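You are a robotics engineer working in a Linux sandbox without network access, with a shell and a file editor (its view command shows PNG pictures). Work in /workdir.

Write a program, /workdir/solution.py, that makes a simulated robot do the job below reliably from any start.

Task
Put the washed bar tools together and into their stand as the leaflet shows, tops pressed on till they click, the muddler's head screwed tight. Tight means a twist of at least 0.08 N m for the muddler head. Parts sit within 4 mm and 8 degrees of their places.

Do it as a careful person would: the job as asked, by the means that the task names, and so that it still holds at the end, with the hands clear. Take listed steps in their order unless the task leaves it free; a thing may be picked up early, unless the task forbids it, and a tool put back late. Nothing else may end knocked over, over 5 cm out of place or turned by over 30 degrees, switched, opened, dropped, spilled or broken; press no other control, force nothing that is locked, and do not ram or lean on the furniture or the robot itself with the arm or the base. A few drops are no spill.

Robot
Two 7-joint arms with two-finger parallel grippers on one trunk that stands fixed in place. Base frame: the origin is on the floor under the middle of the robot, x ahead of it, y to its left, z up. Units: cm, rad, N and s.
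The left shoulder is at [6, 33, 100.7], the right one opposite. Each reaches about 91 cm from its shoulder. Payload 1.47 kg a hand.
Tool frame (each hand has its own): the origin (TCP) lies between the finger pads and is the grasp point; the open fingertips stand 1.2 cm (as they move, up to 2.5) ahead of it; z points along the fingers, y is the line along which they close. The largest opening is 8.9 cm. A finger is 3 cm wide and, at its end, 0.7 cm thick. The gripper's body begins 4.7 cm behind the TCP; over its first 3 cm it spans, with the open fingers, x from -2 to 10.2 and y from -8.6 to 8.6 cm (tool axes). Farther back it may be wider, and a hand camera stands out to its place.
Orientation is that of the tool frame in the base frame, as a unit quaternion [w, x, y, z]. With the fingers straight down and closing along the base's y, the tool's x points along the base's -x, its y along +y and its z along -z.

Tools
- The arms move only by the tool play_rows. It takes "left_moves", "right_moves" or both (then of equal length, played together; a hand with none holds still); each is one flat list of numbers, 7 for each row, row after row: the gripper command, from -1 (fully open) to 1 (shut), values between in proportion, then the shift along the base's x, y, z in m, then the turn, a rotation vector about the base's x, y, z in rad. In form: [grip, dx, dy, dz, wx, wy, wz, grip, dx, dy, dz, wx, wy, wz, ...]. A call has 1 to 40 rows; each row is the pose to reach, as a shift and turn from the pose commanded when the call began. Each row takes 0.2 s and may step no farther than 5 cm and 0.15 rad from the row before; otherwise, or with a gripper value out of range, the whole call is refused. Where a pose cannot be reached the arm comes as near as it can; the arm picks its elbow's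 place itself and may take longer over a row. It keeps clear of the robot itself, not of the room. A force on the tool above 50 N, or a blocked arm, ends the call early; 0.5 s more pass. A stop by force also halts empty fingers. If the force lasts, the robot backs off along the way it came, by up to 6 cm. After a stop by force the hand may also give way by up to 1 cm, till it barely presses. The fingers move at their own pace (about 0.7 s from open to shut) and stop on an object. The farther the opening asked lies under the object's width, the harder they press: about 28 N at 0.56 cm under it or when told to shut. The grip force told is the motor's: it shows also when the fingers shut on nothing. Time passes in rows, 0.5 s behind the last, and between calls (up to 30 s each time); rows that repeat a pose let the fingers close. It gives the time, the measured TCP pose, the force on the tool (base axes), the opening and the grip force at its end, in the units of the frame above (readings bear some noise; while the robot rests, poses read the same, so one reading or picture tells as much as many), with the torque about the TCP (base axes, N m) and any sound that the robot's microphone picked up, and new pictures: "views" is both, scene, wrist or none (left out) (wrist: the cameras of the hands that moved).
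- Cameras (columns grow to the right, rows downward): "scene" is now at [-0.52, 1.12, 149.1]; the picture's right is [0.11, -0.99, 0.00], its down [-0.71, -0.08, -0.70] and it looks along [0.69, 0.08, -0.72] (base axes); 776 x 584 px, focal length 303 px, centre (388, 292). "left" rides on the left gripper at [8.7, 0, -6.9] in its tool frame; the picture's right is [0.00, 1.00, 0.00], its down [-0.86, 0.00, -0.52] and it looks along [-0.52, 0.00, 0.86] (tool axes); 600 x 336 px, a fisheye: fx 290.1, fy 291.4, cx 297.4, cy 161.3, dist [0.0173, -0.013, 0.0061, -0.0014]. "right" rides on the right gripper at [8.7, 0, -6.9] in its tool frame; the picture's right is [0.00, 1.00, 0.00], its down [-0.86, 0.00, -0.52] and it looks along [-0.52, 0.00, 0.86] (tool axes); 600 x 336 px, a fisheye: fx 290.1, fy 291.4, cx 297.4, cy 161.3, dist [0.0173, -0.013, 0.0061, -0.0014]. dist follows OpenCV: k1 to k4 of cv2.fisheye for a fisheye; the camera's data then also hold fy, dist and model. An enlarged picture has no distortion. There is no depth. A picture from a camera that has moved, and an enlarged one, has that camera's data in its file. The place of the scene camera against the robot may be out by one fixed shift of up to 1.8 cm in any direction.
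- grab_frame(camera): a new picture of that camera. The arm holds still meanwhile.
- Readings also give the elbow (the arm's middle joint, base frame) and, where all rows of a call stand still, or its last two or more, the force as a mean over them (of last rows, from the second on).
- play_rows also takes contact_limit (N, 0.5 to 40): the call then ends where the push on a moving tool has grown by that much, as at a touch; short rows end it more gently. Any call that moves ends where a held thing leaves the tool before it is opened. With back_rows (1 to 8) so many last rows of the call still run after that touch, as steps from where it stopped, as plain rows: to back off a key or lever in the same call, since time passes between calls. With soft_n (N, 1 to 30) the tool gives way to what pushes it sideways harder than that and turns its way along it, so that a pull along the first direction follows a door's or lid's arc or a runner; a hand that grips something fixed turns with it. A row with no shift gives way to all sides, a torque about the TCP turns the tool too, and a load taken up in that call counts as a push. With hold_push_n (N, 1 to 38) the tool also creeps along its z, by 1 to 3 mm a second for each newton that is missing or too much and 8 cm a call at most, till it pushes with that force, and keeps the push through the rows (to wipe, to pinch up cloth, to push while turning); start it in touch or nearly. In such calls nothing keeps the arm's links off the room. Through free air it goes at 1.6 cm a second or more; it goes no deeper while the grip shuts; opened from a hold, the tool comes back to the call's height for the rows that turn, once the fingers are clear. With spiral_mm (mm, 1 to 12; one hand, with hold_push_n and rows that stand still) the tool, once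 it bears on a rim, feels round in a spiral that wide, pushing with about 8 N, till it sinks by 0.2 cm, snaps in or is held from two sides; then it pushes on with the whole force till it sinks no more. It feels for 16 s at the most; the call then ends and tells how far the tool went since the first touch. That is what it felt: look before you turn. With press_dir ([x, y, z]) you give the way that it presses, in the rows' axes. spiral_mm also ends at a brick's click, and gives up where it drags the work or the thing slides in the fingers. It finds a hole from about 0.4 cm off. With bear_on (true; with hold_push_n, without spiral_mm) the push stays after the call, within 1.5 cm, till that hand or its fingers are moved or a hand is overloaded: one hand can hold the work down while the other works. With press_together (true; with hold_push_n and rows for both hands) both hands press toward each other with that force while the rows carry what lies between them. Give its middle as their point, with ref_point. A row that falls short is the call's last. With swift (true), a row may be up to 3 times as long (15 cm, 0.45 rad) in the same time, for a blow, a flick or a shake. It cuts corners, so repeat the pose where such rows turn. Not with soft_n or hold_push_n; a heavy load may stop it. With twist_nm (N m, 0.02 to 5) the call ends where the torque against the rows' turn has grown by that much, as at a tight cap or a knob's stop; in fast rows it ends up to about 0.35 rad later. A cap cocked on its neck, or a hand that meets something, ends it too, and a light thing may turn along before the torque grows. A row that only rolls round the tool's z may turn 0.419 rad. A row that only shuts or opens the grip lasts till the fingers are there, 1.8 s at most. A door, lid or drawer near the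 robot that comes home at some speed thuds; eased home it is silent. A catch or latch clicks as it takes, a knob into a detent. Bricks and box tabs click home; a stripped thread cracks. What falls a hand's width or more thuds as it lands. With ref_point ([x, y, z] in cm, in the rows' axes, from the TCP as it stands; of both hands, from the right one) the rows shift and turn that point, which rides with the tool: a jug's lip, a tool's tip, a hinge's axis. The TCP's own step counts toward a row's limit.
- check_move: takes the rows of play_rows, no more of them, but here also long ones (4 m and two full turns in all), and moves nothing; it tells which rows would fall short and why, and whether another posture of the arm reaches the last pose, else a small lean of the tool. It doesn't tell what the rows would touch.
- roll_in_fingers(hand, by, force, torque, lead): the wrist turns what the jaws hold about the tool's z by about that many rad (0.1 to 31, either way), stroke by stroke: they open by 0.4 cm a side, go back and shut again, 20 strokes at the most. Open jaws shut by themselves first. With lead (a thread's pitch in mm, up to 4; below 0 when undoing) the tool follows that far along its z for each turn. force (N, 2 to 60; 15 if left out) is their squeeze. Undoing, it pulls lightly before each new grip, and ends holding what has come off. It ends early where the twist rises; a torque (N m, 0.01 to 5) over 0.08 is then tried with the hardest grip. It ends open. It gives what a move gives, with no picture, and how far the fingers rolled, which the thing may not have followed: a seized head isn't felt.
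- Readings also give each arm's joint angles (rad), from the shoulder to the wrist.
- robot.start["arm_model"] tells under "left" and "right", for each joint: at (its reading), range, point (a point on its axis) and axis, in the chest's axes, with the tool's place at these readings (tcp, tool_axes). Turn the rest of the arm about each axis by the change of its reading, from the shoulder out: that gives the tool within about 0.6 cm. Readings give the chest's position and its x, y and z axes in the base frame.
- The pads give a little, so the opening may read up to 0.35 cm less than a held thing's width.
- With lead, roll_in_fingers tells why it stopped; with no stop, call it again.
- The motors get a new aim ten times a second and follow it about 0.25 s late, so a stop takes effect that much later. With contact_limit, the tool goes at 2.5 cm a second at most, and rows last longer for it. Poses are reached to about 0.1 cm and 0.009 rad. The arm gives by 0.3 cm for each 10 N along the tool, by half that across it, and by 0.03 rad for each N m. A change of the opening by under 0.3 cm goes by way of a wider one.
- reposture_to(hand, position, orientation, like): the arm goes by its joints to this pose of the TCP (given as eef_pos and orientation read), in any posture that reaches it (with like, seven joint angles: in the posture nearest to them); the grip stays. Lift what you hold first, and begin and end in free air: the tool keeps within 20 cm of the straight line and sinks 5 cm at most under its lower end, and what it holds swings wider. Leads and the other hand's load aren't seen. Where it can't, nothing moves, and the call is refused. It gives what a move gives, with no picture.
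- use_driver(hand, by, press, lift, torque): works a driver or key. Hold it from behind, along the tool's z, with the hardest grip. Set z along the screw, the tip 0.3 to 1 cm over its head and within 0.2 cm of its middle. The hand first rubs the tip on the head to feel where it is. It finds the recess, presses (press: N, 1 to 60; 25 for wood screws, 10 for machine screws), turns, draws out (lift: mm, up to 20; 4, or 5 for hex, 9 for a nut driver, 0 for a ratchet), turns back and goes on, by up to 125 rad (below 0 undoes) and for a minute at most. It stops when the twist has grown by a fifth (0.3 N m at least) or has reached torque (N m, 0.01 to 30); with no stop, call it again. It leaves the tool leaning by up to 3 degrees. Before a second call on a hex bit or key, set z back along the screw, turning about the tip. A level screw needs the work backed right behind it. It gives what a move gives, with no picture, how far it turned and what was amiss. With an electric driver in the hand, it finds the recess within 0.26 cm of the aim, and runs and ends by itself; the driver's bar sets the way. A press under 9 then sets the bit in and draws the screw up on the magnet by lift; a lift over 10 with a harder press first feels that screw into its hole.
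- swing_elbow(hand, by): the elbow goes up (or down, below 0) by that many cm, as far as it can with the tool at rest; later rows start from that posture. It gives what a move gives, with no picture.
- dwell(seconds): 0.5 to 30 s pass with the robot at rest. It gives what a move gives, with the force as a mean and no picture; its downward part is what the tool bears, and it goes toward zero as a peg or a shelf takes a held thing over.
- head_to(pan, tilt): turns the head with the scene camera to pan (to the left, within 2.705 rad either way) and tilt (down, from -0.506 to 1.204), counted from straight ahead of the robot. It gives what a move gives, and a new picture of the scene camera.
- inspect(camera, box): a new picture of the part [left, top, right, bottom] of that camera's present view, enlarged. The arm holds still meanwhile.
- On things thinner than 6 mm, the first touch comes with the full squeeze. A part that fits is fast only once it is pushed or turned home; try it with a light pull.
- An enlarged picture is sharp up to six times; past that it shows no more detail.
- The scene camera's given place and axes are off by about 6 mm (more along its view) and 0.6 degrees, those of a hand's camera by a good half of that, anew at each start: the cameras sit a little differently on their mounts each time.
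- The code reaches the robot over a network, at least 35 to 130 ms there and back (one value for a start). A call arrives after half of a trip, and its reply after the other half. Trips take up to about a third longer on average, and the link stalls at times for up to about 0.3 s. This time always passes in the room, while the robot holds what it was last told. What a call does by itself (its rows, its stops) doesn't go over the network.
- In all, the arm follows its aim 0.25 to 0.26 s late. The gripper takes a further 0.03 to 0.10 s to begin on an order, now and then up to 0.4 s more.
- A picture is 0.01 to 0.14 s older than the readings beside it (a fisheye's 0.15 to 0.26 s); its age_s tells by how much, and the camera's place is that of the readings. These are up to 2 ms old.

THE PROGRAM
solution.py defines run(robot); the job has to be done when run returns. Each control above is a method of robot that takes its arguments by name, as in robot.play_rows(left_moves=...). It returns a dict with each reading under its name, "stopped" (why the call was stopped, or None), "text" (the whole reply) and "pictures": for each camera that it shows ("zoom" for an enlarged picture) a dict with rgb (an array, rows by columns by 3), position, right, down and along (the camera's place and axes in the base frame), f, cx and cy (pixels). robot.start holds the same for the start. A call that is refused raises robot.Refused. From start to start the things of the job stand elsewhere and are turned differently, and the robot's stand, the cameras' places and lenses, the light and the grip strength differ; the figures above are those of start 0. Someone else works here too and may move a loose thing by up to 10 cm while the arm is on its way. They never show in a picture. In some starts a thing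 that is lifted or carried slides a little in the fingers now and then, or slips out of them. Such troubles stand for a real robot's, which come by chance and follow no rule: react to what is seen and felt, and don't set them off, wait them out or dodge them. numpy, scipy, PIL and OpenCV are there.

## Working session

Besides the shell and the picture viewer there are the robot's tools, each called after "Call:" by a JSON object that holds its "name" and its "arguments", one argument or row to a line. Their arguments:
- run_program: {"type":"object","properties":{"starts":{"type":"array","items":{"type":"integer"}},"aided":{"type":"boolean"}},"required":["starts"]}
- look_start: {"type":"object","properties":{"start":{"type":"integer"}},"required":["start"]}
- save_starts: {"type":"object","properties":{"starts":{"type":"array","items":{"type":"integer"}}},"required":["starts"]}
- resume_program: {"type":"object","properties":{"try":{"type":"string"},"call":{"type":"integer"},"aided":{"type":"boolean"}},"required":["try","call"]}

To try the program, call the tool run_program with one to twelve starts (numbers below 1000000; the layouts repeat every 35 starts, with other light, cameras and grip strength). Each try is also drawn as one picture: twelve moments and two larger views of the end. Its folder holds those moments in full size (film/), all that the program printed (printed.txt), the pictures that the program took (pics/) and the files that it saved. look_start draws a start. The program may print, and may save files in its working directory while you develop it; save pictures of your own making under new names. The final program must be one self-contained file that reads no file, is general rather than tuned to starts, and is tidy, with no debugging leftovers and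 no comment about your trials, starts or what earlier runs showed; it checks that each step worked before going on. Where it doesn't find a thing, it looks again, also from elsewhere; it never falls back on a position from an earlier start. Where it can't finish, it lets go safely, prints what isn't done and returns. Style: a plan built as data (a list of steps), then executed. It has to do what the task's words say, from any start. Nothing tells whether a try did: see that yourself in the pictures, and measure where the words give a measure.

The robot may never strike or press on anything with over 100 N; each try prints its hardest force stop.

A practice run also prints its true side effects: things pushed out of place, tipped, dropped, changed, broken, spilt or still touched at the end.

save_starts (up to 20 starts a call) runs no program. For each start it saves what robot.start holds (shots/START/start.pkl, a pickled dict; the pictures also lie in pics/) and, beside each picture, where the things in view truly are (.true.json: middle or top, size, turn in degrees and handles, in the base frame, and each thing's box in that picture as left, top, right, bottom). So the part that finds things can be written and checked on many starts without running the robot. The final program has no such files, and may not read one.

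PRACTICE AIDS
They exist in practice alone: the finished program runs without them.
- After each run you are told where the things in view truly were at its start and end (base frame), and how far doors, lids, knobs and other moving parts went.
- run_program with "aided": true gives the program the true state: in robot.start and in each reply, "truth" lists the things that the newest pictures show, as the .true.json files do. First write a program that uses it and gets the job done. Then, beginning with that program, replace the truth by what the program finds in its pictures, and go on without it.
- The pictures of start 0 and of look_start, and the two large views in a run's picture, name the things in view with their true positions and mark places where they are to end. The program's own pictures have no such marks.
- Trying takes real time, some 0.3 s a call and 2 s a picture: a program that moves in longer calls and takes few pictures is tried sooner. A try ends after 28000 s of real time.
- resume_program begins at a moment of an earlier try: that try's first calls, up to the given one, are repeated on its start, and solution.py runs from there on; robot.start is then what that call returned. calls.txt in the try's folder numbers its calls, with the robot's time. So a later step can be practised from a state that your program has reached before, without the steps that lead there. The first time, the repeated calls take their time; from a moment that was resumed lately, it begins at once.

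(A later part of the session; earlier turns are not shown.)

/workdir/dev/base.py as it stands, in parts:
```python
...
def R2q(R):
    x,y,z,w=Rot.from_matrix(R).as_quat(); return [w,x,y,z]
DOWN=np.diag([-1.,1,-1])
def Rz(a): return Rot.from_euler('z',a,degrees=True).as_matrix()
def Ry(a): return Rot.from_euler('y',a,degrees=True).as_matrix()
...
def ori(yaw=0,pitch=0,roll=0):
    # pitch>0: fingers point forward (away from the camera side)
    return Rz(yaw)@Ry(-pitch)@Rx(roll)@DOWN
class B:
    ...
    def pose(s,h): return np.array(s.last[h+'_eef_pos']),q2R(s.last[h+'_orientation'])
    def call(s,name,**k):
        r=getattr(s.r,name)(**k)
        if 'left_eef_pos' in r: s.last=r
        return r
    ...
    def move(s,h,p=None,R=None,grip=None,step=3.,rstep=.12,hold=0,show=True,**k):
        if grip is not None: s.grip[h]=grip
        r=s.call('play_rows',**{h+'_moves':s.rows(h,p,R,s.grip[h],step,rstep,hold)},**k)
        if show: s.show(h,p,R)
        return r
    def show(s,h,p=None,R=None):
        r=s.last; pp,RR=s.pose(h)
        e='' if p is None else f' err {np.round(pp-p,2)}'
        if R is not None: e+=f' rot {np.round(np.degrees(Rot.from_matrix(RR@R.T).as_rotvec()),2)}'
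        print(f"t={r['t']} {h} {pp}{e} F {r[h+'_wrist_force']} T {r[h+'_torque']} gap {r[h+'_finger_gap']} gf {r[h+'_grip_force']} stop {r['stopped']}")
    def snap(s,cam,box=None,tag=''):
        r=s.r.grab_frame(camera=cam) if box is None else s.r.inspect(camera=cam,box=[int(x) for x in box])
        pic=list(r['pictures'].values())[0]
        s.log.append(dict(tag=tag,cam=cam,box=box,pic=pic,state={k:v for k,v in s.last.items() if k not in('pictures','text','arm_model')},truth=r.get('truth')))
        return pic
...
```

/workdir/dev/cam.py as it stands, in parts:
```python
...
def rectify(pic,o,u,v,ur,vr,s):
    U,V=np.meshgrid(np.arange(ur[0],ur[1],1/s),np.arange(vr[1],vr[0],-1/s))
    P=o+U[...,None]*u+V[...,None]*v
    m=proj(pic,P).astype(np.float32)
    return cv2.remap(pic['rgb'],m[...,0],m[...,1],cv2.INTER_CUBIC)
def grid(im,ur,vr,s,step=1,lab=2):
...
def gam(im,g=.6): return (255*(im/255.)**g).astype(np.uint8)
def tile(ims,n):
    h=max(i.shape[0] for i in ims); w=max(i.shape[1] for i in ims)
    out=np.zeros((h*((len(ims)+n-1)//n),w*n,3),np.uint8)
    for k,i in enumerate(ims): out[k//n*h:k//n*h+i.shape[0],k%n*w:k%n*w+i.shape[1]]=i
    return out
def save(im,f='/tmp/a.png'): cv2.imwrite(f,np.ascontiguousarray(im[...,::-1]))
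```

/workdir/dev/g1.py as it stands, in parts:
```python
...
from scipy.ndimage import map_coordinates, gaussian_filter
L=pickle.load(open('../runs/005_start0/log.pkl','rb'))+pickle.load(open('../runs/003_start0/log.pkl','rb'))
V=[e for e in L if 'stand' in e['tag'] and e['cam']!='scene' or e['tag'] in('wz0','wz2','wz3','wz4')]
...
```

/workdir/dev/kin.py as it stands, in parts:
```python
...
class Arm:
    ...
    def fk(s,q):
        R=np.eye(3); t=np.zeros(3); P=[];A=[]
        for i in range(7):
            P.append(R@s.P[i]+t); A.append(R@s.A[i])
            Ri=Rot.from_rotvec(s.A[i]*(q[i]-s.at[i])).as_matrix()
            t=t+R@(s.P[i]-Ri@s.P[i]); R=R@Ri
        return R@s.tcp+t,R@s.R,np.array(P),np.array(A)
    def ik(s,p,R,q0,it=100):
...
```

View /tmp/a.png

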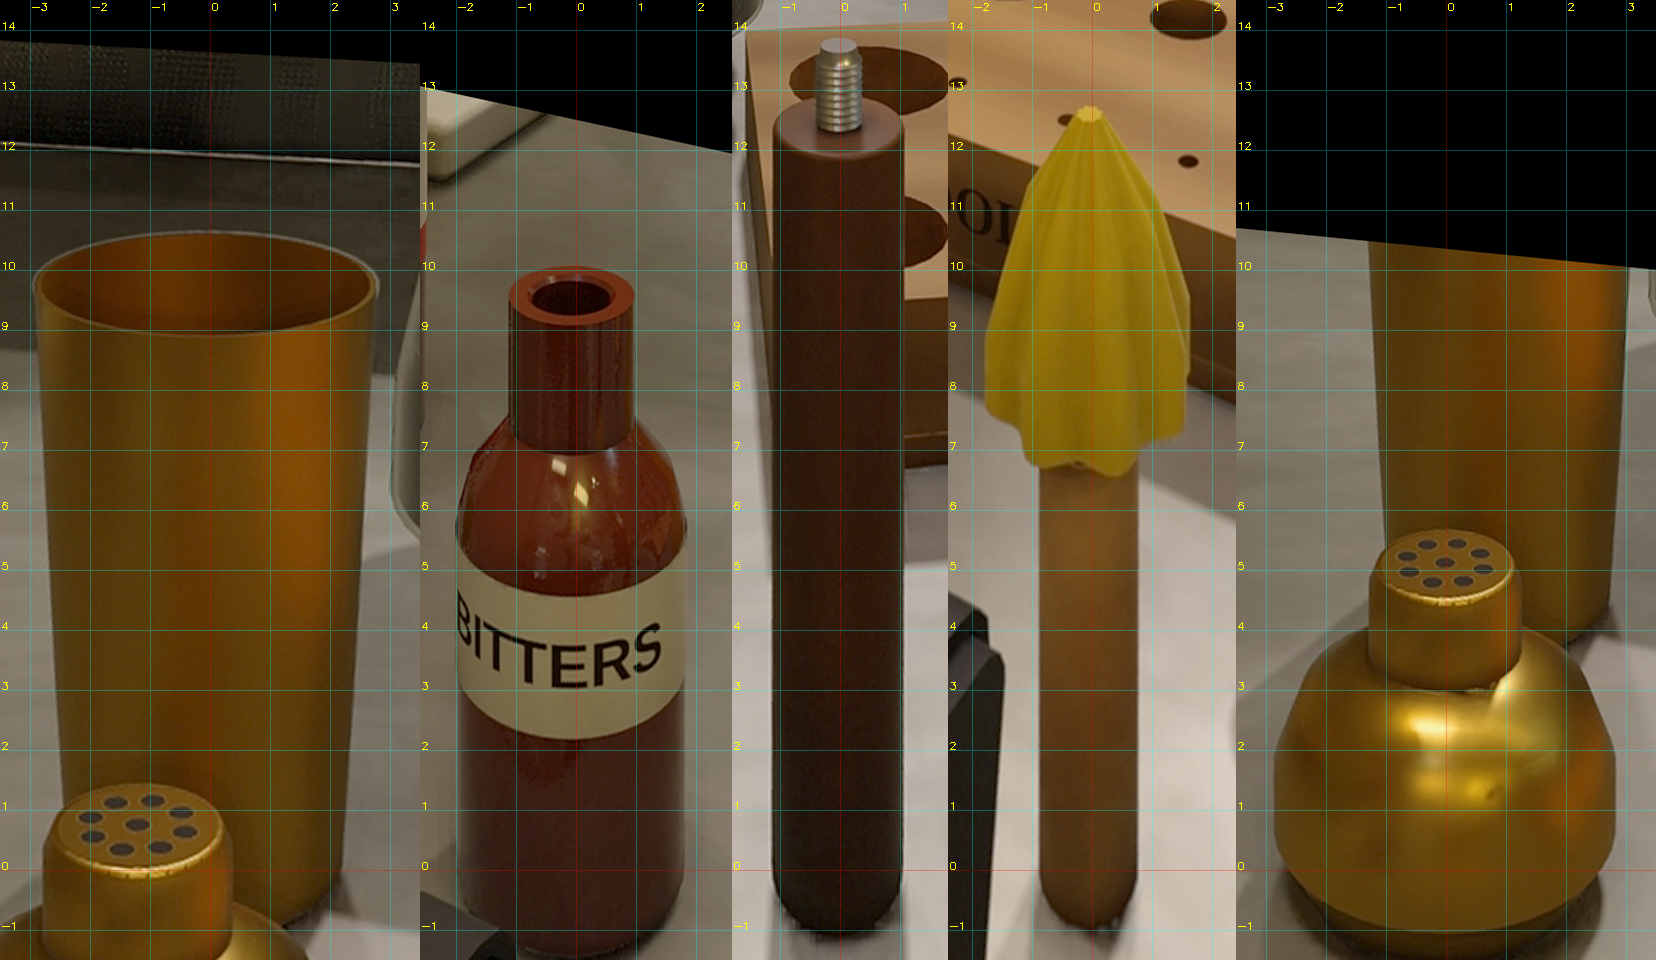

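View /tmp/b.png

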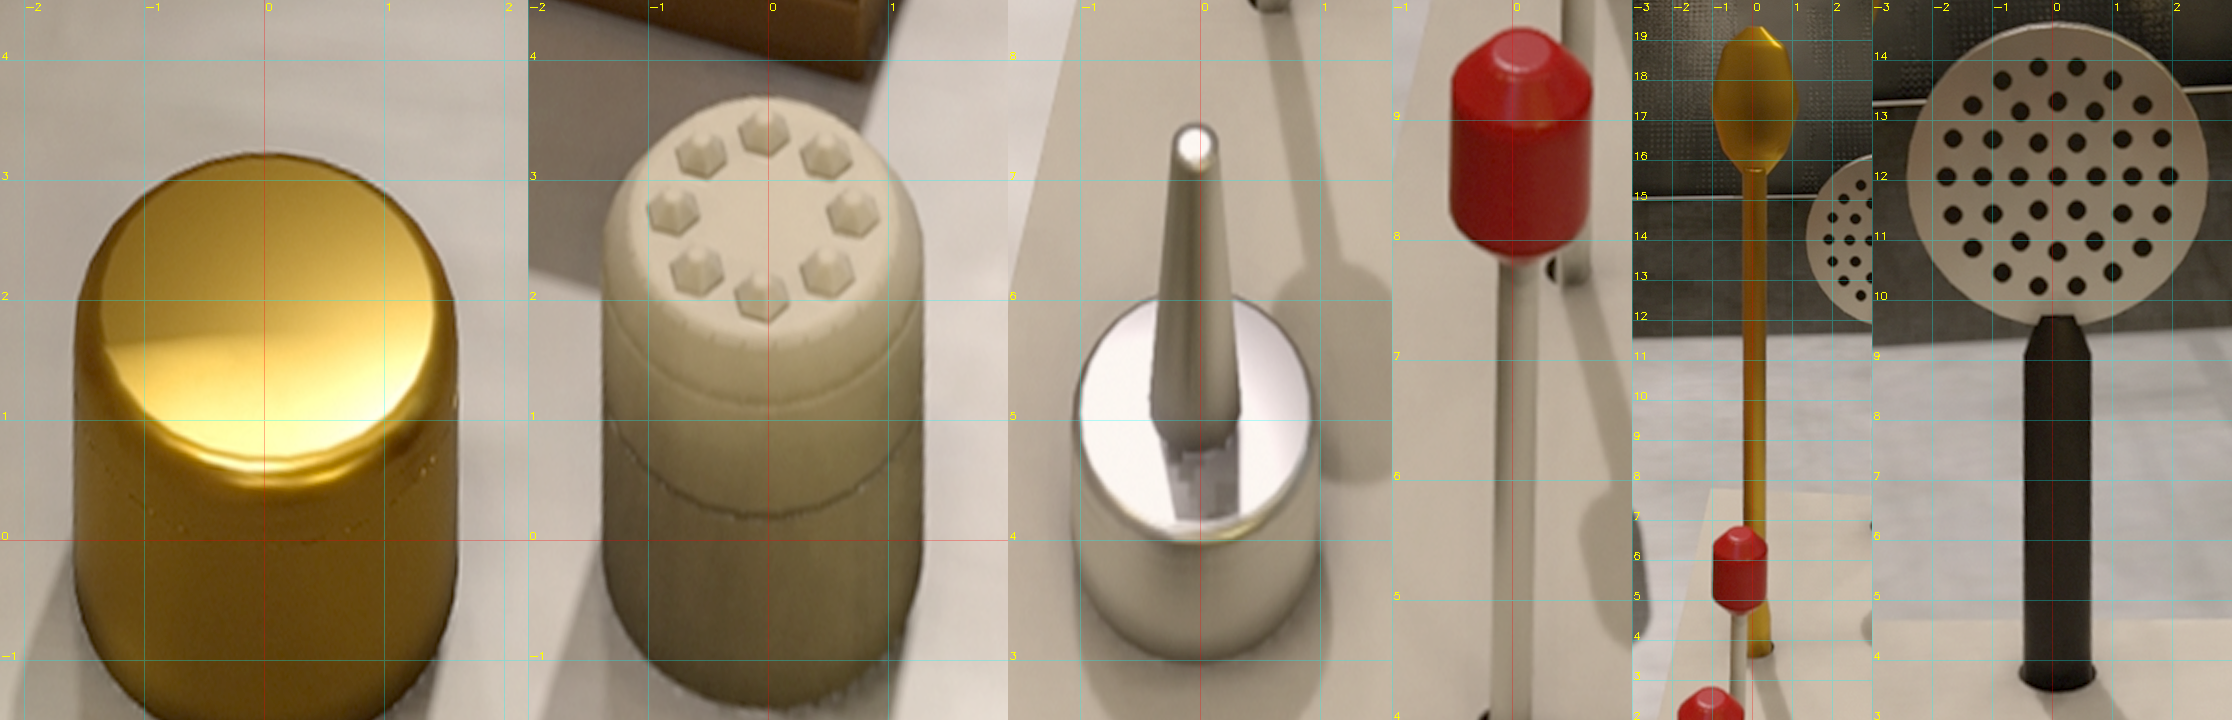

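```bash
cd /workdir/dev; cat > g4.py <<'EOF'
from cam import *
import json
def truth(s):
    allt={}
    for c in ['scene','left','right']:
        for t in json.load(open(f'/workdir/shots/{s}/pics/000_{c}.true.json'))['things']:
            allt[(t['name'],tuple(t['centre']))]=t
    return list(allt.values())
if __name__=='__main__':
  ims=[]
  for s in range(20):
    st=pickle.load(open(f'../shots/{s}/start.pkl','rb')); T=truth(s)
    j=[t for t in T if 'julep' in t['name']][0]
    ur,vr=(-60,55),(38,105); sc=4.3
    im=gam(rectify(st['pictures']['scene'],np.array([0,0,82]),np.array([0,-1,0]),np.array([1,0,0]),ur,vr,sc),.8)
    im=grid(im,ur,vr,sc,10,10)
    for t in T:
        c=(int((-t['centre'][1]-ur[0])*sc),int((vr[1]-t['centre'][0])*sc)); cv2.circle(im,c,int(t['size'][0]/2*sc),(255,0,255),1)
    ims.append(im); print(s,j['centre'][:2],j['yaw'])
  save(tile(ims,4))
  import collections
  D=collections.defaultdict(list); gaps=[]
  for s in range(20):
    T=[t for t in truth(s) if t['foot_top_z'][0]<80.3]
    for t in T: D[t['name']].append(t['centre'][:2])
    gaps.append(min(np.hypot(*(np.array(a['centre'][:2])-b['centre'][:2]))-a['size'][0]/2-b['size'][0]/2 for a in T for b in T if a is not b))
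  for k,v in D.items(): print(k,np.min(v,0),np.max(v,0))
  print(np.round(gaps,1))
EOF
python3 g4.py
```

```text
0 [76.0, -22.5] -98.0
1 [66.3, -17.7] -92.0
2 [72.4, -18.9] -93.0
3 [68.2, -27.5] -90.0
4 [75.8, -30.0] -91.0
5 [78.2, -17.5] -90.0
6 [70.8, -22.4] -88.0
7 [75.9, -34.0] -91.0
8 [66.3, -24.9] -95.0
9 [71.5, -15.5] -88.0
10 [78.2, -17.5] -90.0
11 [73.2, -12.5] -90.0
12 [76.5, -20.9] -94.0
13 [78.2, -28.3] -89.0
14 [68.2, -17.5] -90.0
15 [61.4, -17.3] -96.0
16 [66.2, -24.8] -83.0
17 [63.2, -32.5] -90.0
18 [71.9, -30.0] -88.0
19 [71.3, -18.1] -89.0
brass shaker body [57.1 14. ] [80.  41.3]
bitters bottle [49.5 -8.5] [90.  39.9]
wooden muddler handle [46.4  7.4] [70.5 31.6]
large thimble measure [ 42.3 -29.8] [66.3 26.2]
small thimble measure [ 39.5 -39. ] [69.4 29.3]
lemon reamer [ 44.9 -46. ] [78.8  1.5]
brass strainer top [44.9 16. ] [66.2 39.2]
brass shaker cap [ 40.3 -16.6] [85.4 43.2]
muddler head [ 43.3 -24.8] [73.1 38.7]
[2.8 4.3 3.5 3.5 2.6 3.2 2.9 4.2 3.4 4.7 2.5 3.5 3.3 3.2 3.2 3.3 3.1 2.6
 3.3 2.9]
```

View /tmp/a.png

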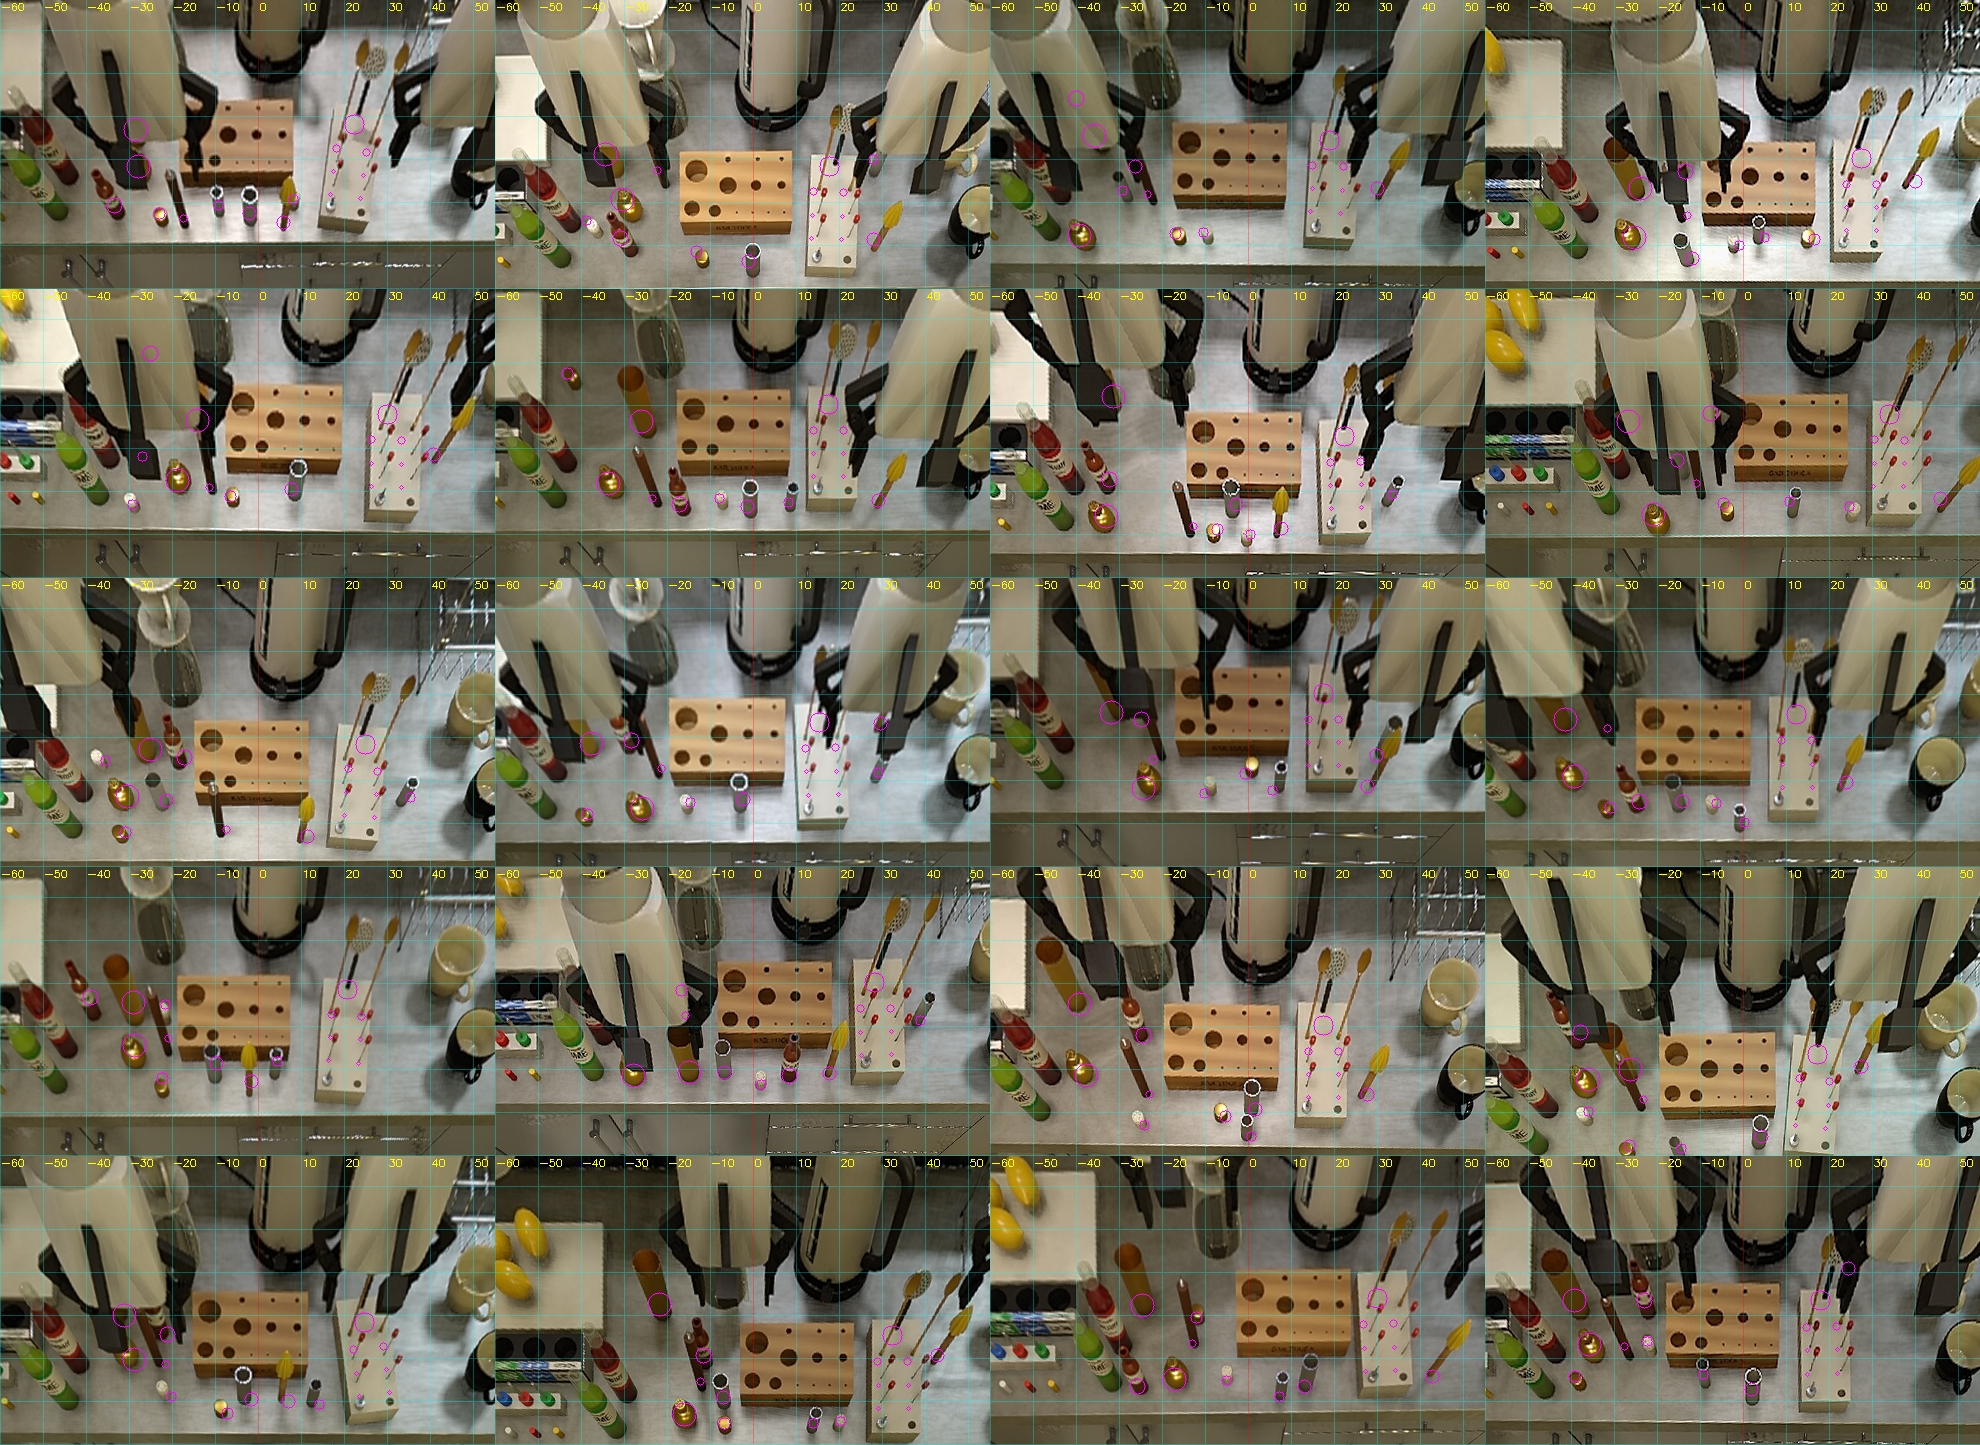

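```bash
cd /workdir/dev; cat > k2.py <<'EOF'
from kin import *
st=pickle.load(open('/workdir/shots/0/start.pkl','rb'))
A={h:Arm(st['arm_model'][h],np.array(st['chest position'])) for h in('left','right')}
def top(yaw,pitch): return Rz(yaw)@Ry(-pitch)@Rz(180)@DOWN
def track(a,q,p,R,n=30):
    p0,R0,_,_=a.fk(q); w=Rot.from_matrix(R@R0.T).as_rotvec()
    for i in range(1,n+1):
        q,e=a.ik(p0+(np.array(p)-p0)*i/n,Rot.from_rotvec(w*i/n).as_matrix()@R0,q,20)
    return q
if __name__=='__main__':
  T=[('left',[0.723,-0.374,-0.124,1.977,-0.045,1.536,-2.532],[40,45,115],ori(0),[0.852,-0.611,-0.78,1.847,-0.417,1.74,-3.047]),
  ('left',[0.848,-0.609,-0.777,1.848,-0.419,1.738,-3.046],[60,5,106],ori(0),[0.915,0.593,-0.726,1.084,0.38,1.588,-2.854]),
  ('left',[0.567, 0.935, -0.581, 0.393, 0.522, 1.967, -2.784],[55,5,104],ori(0,20),[1.576, 0.126, -1.037, 1.859, -0.103, 0.92, -2.532]),
  ('left',[-0.663,-1.169,0.358,2.681,0.764,0.935,-0.641],[68,6,104],top(-20,45),[-1.714,-0.497,2.021,1.833,0.922,0.38,-0.546]),
  ('left',[-1.714,-0.497,2.021,1.833,0.922,0.38,-0.546],[60,6,102],top(-20,60),[-2.403, -0.11, 3.049, 2.309, 0.724, -0.391, -0.531]),
  ('right',[-0.658, -1.175, 0.354, 2.686, 0.768, 0.93, -0.646],[68,4,104],top(30,45),[-1.772, -0.641, 2.103, 1.611, 1.025, 0.515, -0.614]),
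  ('right',[-2.004, -0.293, 2.793, 2.037, 1.175, -0.363, -0.822],[66,-20,106],top(10,40),[-1.482, -0.469, 1.562, 1.997, 0.871, 0.546, -0.543]),
  ('left',[0.565, -1.068, -0.213, 2.923, -1.063, 0.394, 1.005],[40,40,112],top(0,45),[0.576, -1.283, -0.545, 2.653, -0.801, 0.967, 0.398])]
  for h,q,p,R,q1 in T:
    print(track(A[h],q,p,R).round(2),np.round(q1,2))
EOF
python3 k2.py
```

```text
[ 0.83 -0.6  -0.77  1.85 -0.41  1.74 -3.05] [ 0.85 -0.61 -0.78  1.85 -0.42  1.74 -3.05]
[ 0.91  0.6  -0.72  1.08  0.38  1.59 -2.85] [ 0.92  0.59 -0.73  1.08  0.38  1.59 -2.85]
[ 1.55  0.12 -1.01  1.86 -0.1   0.93 -2.54] [ 1.58  0.13 -1.04  1.86 -0.1   0.92 -2.53]
[-1.71 -0.49  2.02  1.84  0.91  0.38 -0.54] [-1.71 -0.5   2.02  1.83  0.92  0.38 -0.55]
[-2.42 -0.11  3.05  2.31  0.68 -0.39 -0.49] [-2.4  -0.11  3.05  2.31  0.72 -0.39 -0.53]
[-1.77 -0.63  2.12  1.62  1.02  0.5  -0.62] [-1.77 -0.64  2.1   1.61  1.02  0.52 -0.61]
[-2.88 -0.41  3.05  1.26  3.05 -0.78 -3.05] [-1.48 -0.47  1.56  2.    0.87  0.55 -0.54]
[ 0.59 -1.29 -0.55  2.65 -0.82  0.97  0.41] [ 0.58 -1.28 -0.55  2.65 -0.8   0.97  0.4 ]
```

```bash
cd /workdir; cat >> dev/base.py <<'EOF'
def top(yaw,pitch): return Rz(yaw)@Ry(-pitch)@Rz(180)@DOWN
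def G(gap): return float(np.clip(1-2*gap/8.9,-1,1))
class E(B):
    def rp(b,h,p,R,like):
        b.call('reposture_to',hand=h,position=[float(a) for a in p],orientation=[float(a) for a in R2q(R)],like=like)
        b.show(h,p,R); print('   ',b.last[h+'_joint angles'],b.last[h+'_elbow'])
    def go(b,h,p=None,R=None,gap=None,hold=2,**k):
        r=b.move(h,p,R,None if gap is None else G(gap),hold=hold,**k)
        extra=[l for l in r['text'].split('\n') if not any(l.startswith(a) for a in('t:','left_','right_','chest','head pan','left joints','right joints'))]
        if extra: print('    EXTRA',extra)
        return r
    def by(b,h,d,**k): return b.go(h,b.pose(h)[0]+np.array(d,float),None,**k)
    def tr(b,name,cam='scene',box=None):
        b.snap(cam,box,name); 
        for t in b.log[-1]['truth'] or []:
            if any(n in t['name'] for n in name.split('|')): print('    TRUTH',t['name'],t['centre'],t['yaw'],t['tilt'],t['foot_top_z'])
    def pick(b,h,xy,z,yaw,pitch,d,w,up=104,op=1.6):
        R=top(yaw,pitch); p=np.r_[xy,z]-d*R[:,2]
        b.go(h,np.r_[p[:2],up],R,gap=w+op); b.go(h,p+[0,0,2],R); b.go(h,p,R,contact_limit=4); b.go(h,gap=0,hold=3)
        return R
    def over(b,h,xy,z,yaw,pitch,d,up=104):
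        R=top(yaw,pitch); p=np.r_[xy,z]-d*R[:,2]
        b.go(h,np.r_[b.pose(h)[0][:2],up]); b.go(h,np.r_[p[:2],up],R); b.go(h,p,R); b.go(h,p,R); print('   ',b.last[h+'_joint angles'])
def hole(u,v):
    a=np.radians(-0.15); return np.array([71.21,6.835])+v*np.array([np.cos(a),np.sin(a)])+u*np.array([np.sin(a),-np.cos(a)])
EOF
cat > dev/e4.py <<'EOF'
def run(robot):
    b=E(robot); L='left'
    b.go('right',[35,-50,115],ori(0))
    b.rp(L,[50,30,110],top(-10,35),[-.3,-.3,-.5,1.8,0,1.2,0])
    S=hole(-7.2,3.4)
    b.pick(L,[74.8,28.6],88.3,-5,35,0.5,5.7,up=100)
    b.by(L,[0,0,5]); b.tr('body',L)
    b.over(L,S,88.3+4.6,-15,35,.5,up=98); b.tr('body',L)
    b.by(L,[0,0,-5],step=.4,contact_limit=4); b.go(L,gap=7.2); b.by(L,[0,0,10]); b.tr('body',L)
    b.pick(L,[66.2,27.8],84.6,-5,35,1.6,2.55,up=100,op=3)
    b.by(L,[0,0,5]); b.tr('top',L)
    b.over(L,S,90.4+4.6+.7,-15,35,1.6,up=100); b.tr('top',L)
    b.by(L,[0,0,-2.5],step=.3,contact_limit=3); b.tr('top|body',L)
    for i in range(8):
        b.by(L,[0,0,-.15],hold=2)
        if b.last['left_wrist_force'][2]>25: break
    b.tr('top|body',L)
    b.go(L,gap=4.5); b.by(L,[0,0,5]); b.tr('top|body',L)
    b.save()
EOF
cat dev/base.py dev/e4.py > solution.py
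```

```text
(no output)
```

Call:
{"name": "run_program", "arguments": {
  "starts": [0],
  "aided": true
}}

```text
start 0: the program ran to its end; ended at 58 s after 42 calls; force stops 0; side effects: none; picture: runs/006_start0/film.png
truly, at the start (base frame, cm): brass shaker body middle [74.8, 28.6, 84.9], turned -86.0 degrees; bitters bottle middle [57.2, 33.4, 84.8], turned -75.0 degrees; wooden muddler handle middle [54.1, 17.4, 86.9], turned -72.0 degrees; large thimble measure middle [55.3, 1.9, 83.3], turned 49.0 degrees; small thimble measure middle [57.1, 9.2, 82.7], turned 44.0 degrees; brass stirrer middle [70.5, -18.2, 89.9], turned -98.0 degrees; brass stirrer middle [69.6, -25.2, 89.9], turned -98.0 degrees; cocktail pick middle [65.1, -17.6, 85.1], turned -98.0 degrees; cocktail pick middle [59.7, -16.8, 85.1], turned -98.0 degrees; cocktail pick middle [64.1, -24.5, 85.1], turned -98.0 degrees; cocktail pick middle [58.8, -23.8, 85.1], turned -98.0 degrees; julep strainer middle [76.0, -22.5, 87.6], turned -98.0 degrees; lemon reamer middle [53.3, -5.9, 86.3], turned -1.0 degrees; brass strainer top middle [66.2, 27.8, 82.5], turned 175.0 degrees; brass shaker cap middle [55.3, 22.9, 81.0], turned 91.0 degrees; muddler head middle [58.6, -8.3, 81.3], turned 62.0 degrees
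truly, at the end (base frame, cm): brass shaker body middle [74.5, 14.0, 85.7], turned -96.0 degrees; bitters bottle middle [57.2, 33.4, 84.8], turned -75.0 degrees; wooden muddler handle middle [54.1, 17.4, 86.9], turned -72.0 degrees; large thimble measure middle [55.3, 1.9, 83.3], turned 49.0 degrees; small thimble measure middle [57.1, 9.2, 82.7], turned 44.0 degrees; brass stirrer middle [70.5, -18.2, 89.9], turned -98.0 degrees; brass stirrer middle [69.6, -25.2, 89.9], turned -98.0 degrees; cocktail pick middle [65.1, -17.6, 85.1], turned -98.0 degrees; cocktail pick middle [59.7, -16.8, 85.1], turned -98.0 degrees; cocktail pick middle [64.1, -24.5, 85.1], turned -98.0 degrees; cocktail pick middle [58.8, -23.8, 85.1], turned -98.0 degrees; julep strainer middle [76.0, -22.5, 87.6], turned -98.0 degrees; lemon reamer middle [53.3, -5.9, 86.3], turned -1.0 degrees; brass strainer top middle [74.3, 14.0, 92.7], turned 166.0 degrees; brass shaker cap middle [55.3, 22.9, 81.0], turned 91.0 degrees; muddler head middle [58.6, -8.3, 81.3], turned 62.0 degrees
t=42.5 left [73.82 14.23 96.98] err [ 0.08 -0.03 -0.03] rot [-0.16  0.05  0.25] F [0.5, 0.0, -0.3] T [-0.02, -0.02, 0.03] gap 2.58 gf 28.8 stop None
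t=43.7 left [73.74 14.3  97.  ] err [-0.    0.04 -0.01] rot [-0.14  0.01 -0.23] F [-0.2, 0.0, -0.9] T [0.0, -0.04, -0.01] gap 2.58 gf 27.6 stop None
    [0.12, 0.436, 0.166, 1.717, -0.155, 0.386, 0.11]
    TRUTH brass strainer top [75.3, 13.9, 93.3] 164.0 1 [90.8, 95.9]
t=45.2 left [73.71 14.24 96.77] err [-0.03 -0.06  2.27] F [0.3, -0.4, 0.1] T [0.0, 0.02, 0.02] gap 2.58 gf 28.0 stop stopped in row 4 (left hand): the force on the tool changed by as much as was asked; the commanded pose now lies on the row's line, as far along as the tool got
    EXTRA ["stopped in row 4 (left hand): the force on the tool changed by as much as was asked; the commanded pose now lies on the row's line, as far along as the tool got"]
    TRUTH brass shaker body [74.5, 14.0, 85.7] -96.0 0 [80.8, 90.6]
    TRUTH brass strainer top [75.3, 13.8, 93.1] 164.0 1 [90.5, 95.7]
t=46.4 left [73.7  14.25 96.76] err [-0.01  0.01  0.14] F [-0.8, 0.2, 3.7] T [0.03, -0.05, 0.01] gap 2.58 gf 28.1 stop None
t=47.6 left [73.66 14.24 96.78] err [-0.04 -0.01  0.17] F [0.5, -1.0, 3.4] T [0.04, -0.11, 0.03] gap 2.58 gf 27.9 stop None
t=48.8 left [73.68 14.23 96.77] err [ 0.02 -0.01  0.14] F [-0.5, 0.9, 5.5] T [0.06, -0.14, 0.0] gap 2.58 gf 28.1 stop None
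t=49.9 left [73.67 14.23 96.76] err [-0.01  0.    0.14] F [1.0, 0.7, 5.7] T [0.03, -0.11, 0.03] gap 2.58 gf 28.1 stop None
t=51.1 left [73.73 14.2  96.76] err [ 0.06 -0.03  0.15] F [-0.7, 0.3, 8.8] T [0.08, -0.15, 0.03] gap 2.58 gf 27.7 stop None
t=52.3 left [73.76 14.23 96.75] err [0.03 0.03 0.14] F [-0.9, -0.5, 9.1] T [-0.01, -0.16, 0.03] gap 2.58 gf 28.1 stop None
t=53.4 left [73.78 14.23 96.74] err [0.02 0.   0.14] F [-0.8, 0.8, 11.0] T [0.05, -0.24, -0.01] gap 2.58 gf 27.5 stop None
t=54.6 left [73.76 14.24 96.73] err [-0.02  0.01  0.14] F [-0.3, 0.2, 11.4] T [0.02, -0.19, 0.01] gap 2.58 gf 27.8 stop None
    TRUTH brass shaker body [74.6, 14.0, 85.7] -96.0 1 [80.8, 90.7]
    TRUTH brass strainer top [75.4, 13.8, 93.1] 164.0 3 [90.4, 95.8]
t=56.6 left [73.81 14.21 96.69] F [0.0, -0.1, -0.2] T [0.0, 0.03, -0.04] gap 4.52 gf 0.1 stop None
t=57.9 left [ 73.57  14.33 100.5 ] err [-0.24  0.12 -1.19] F [0.2, -1.0, -0.6] T [0.02, 0.02, -0.01] gap 4.52 gf 0.1 stop None
    TRUTH brass shaker body [74.5, 14.0, 85.7] -96.0 0 [80.8, 90.6]
    TRUTH brass strainer top [74.3, 14.0, 92.7] 166.0 24 [89.2, 96.2]
```

```bash
cd /workdir; cat > dev/sheet.py <<'EOF'
import sys,glob
from cam import *
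d=sorted(glob.glob('/workdir/runs/%s*'%sys.argv[1]))[-1]
L=pickle.load(open(d+'/log.pkl','rb')); ims=[]
n=int(sys.argv[2]) if len(sys.argv)>2 else 3
for e in L:
    im=gam(e['pic']['rgb'],.7); s=min(1,1800/n/im.shape[1]); im=cv2.resize(im,None,fx=s,fy=s,interpolation=cv2.INTER_AREA)
    cv2.putText(im,e['tag'],(5,15),0,.5,(255,255,255)); ims.append(im)
save(tile(ims,n))
EOF
head -42 runs/006*/printed.txt | cut -c1-230; cd dev; python3 sheet.py 006
```

```text
t=3.0 right [ 35.07 -49.98 115.05] err [0.07 0.02 0.05] rot [0. 0. 0.] F [0.3, 0.4, 0.1] T [0.01, -0.02, -0.02] gap 8.88 gf 0.1 stop None
t=6.3 left [ 50.01  30.04 110.04] err [0.01 0.04 0.04] rot [ 0.05 -0.06 -0.09] F [0.5, 0.1, 0.3] T [-0.04, 0.0, 0.01] gap 8.89 gf 0.0 stop None
    [-0.058, -0.565, 0.082, 2.419, 0.204, 0.689, -0.267] [-5.1, 31.75, 128.09]
t=9.1 left [74.58 28.57 99.85] err [ 0.07 -0.05 -0.15] rot [-0.    0.16  0.07] F [0.4, -0.2, -0.2] T [-0.02, 0.02, -0.02] gap 7.26 gf 0.1 stop None
t=10.9 left [74.41 28.69 90.65] err [-0.1   0.07 -0.06] rot [ 0.1  -0.06  0.11] F [-0.9, 0.1, -0.3] T [-0.03, 0.0, 0.0] gap 7.26 gf 0.1 stop None
t=12.7 left [74.46 28.59 88.79] err [-0.05 -0.03  0.08] rot [ 0.1  -0.06  0.11] F [0.6, 0.1, 0.2] T [0.0, 0.0, 0.02] gap 7.26 gf 0.0 stop None
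t=14.3 left [74.46 28.6  88.82] F [-0.4, 0.3, 0.4] T [-0.01, 0.02, -0.04] gap 5.56 gf 27.4 stop None
t=15.7 left [74.6  28.49 93.88] err [ 0.14 -0.11  0.06] F [-0.8, 0.3, -0.4] T [0.02, 0.0, 0.02] gap 5.56 gf 27.8 stop None
    TRUTH brass shaker body [74.9, 28.5, 90.0] -86.0 0 [85.1, 94.9]
t=17.1 left [74.59 28.58 98.05] err [-0.01  0.09  0.05] F [0.0, -0.1, -0.7] T [0.02, -0.01, 0.01] gap 5.56 gf 28.0 stop None
t=19.1 left [74.49 14.08 97.9 ] err [ 0.14 -0.02 -0.1 ] rot [-0.17  0.05 -0.11] F [0.3, 0.5, -0.4] T [0.0, 0.05, 0.0] gap 5.56 gf 28.3 stop None
t=20.4 left [74.29 14.18 93.29] err [-0.06  0.08 -0.02] rot [-0.19 -0.09 -0.12] F [-0.3, 0.0, 0.0] T [0.0, -0.01, 0.0] gap 5.56 gf 28.2 stop None
t=21.6 left [74.29 14.05 93.39] err [-0.06 -0.05  0.08] rot [ 0.3  -0.01 -0.08] F [0.0, 0.3, -0.3] T [0.01, -0.07, 0.01] gap 5.56 gf 27.9 stop None
    [0.166, 0.501, 0.113, 1.723, -0.161, 0.314, 0.12]
    TRUTH brass shaker body [74.6, 14.0, 89.5] -96.0 1 [84.6, 94.4]
t=24.7 left [74.16 14.   89.62] err [-0.13 -0.05  1.23] F [0.5, -0.1, 0.7] T [-0.04, -0.06, 0.01] gap 5.56 gf 27.7 stop stopped in row 12 (left hand): the force on the tool changed by as much as was asked; the commanded pose now l
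    EXTRA ["stopped in row 12 (left hand): the force on the tool changed by as much as was asked; the commanded pose now lies on the row's line, as far along as the tool got"]
t=26.1 left [74.16 14.   89.63] F [0.3, 0.5, -0.1] T [0.0, 0.03, -0.02] gap 7.15 gf 0.1 stop None
t=27.9 left [74.18 13.99 99.72] err [ 0.02 -0.01  0.09] F [0.1, -0.3, 0.0] T [0.0, 0.05, 0.02] gap 7.15 gf 0.1 stop None
    TRUTH brass shaker body [74.5, 14.0, 85.7] -96.0 0 [80.8, 90.6]
t=30.2 left [ 65.26  28.03 100.02] err [-0.03  0.15  0.02] rot [-0.04  0.05  0.18] F [-0.1, 0.9, -0.2] T [-0.01, 0.03, 0.01] gap 5.58 gf 0.1 stop None
t=32.1 left [65.36 27.7  87.94] err [ 0.07 -0.18  0.03] rot [0.03 0.05 0.32] F [-1.0, -0.2, 0.1] T [-0.01, 0.0, -0.03] gap 5.58 gf 0.1 stop None
t=34.0 left [65.22 27.9  85.9 ] err [-0.07  0.02 -0.01] rot [-0.05  0.05 -0.18] F [-0.4, 0.2, 0.0] T [-0.01, 0.03, 0.0] gap 5.58 gf 0.1 stop None
t=35.9 left [65.26 27.85 86.19] F [0.0, 0.5, 4.1] T [0.05, -0.02, 0.02] gap 2.58 gf 27.7 stop None
t=37.3 left [65.13 28.05 90.96] err [-0.13  0.2  -0.23] F [-0.4, -0.6, -0.7] T [0.02, 0.01, 0.02] gap 2.58 gf 27.9 stop None
    TRUTH brass strainer top [66.7, 27.9, 87.3] 174.0 0 [84.7, 89.9]
t=39.2 left [65.35 27.92 99.85] err [ 0.22 -0.13 -0.15] F [-0.6, -0.8, -1.8] T [-0.01, -0.02, -0.01] gap 2.58 gf 27.5 stop None
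t=41.4 left [73.72 14.31 99.97] err [-0.02  0.05 -0.03] rot [ 0.22 -0.03 -0.24] F [0.5, -0.5, -0.6] T [0.01, -0.03, 0.01] gap 2.58 gf 27.9 stop None
t=42.5 left [73.82 14.23 96.98] err [ 0.08 -0.03 -0.03] rot [-0.16  0.05  0.25] F [0.5, 0.0, -0.3] T [-0.02, -0.02, 0.03] gap 2.58 gf 28.8 stop None
t=43.7 left [73.74 14.3  97.  ] err [-0.    0.04 -0.01] rot [-0.14  0.01 -0.23] F [-0.2, 0.0, -0.9] T [0.0, -0.04, -0.01] gap 2.58 gf 27.6 stop None
    [0.12, 0.436, 0.166, 1.717, -0.155, 0.386, 0.11]
    TRUTH brass strainer top [75.3, 13.9, 93.3] 164.0 1 [90.8, 95.9]
t=45.2 left [73.71 14.24 96.77] err [-0.03 -0.06  2.27] F [0.3, -0.4, 0.1] T [0.0, 0.02, 0.02] gap 2.58 gf 28.0 stop stopped in row 4 (left hand): the force on the tool changed by as much as was asked; the commanded pose now lies 
    EXTRA ["stopped in row 4 (left hand): the force on the tool changed by as much as was asked; the commanded pose now lies on the row's line, as far along as the tool got"]
    TRUTH brass shaker body [74.5, 14.0, 85.7] -96.0 0 [80.8, 90.6]
    TRUTH brass strainer top [75.3, 13.8, 93.1] 164.0 1 [90.5, 95.7]
t=46.4 left [73.7  14.25 96.76] err [-0.01  0.01  0.14] F [-0.8, 0.2, 3.7] T [0.03, -0.05, 0.01] gap 2.58 gf 28.1 stop None
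t=47.6 left [73.66 14.24 96.78] err [-0.04 -0.01  0.17] F [0.5, -1.0, 3.4] T [0.04, -0.11, 0.03] gap 2.58 gf 27.9 stop None
t=48.8 left [73.68 14.23 96.77] err [ 0.02 -0.01  0.14] F [-0.5, 0.9, 5.5] T [0.06, -0.14, 0.0] gap 2.58 gf 28.1 stop None
t=49.9 left [73.67 14.23 96.76] err [-0.01  0.    0.14] F [1.0, 0.7, 5.7] T [0.03, -0.11, 0.03] gap 2.58 gf 28.1 stop None
t=51.1 left [73.73 14.2  96.76] err [ 0.06 -0.03  0.15] F [-0.7, 0.3, 8.8] T [0.08, -0.15, 0.03] gap 2.58 gf 27.7 stop None
t=52.3 left [73.76 14.23 96.75] err [0.03 0.03 0.14] F [-0.9, -0.5, 9.1] T [-0.01, -0.16, 0.03] gap 2.58 gf 28.1 stop None
```

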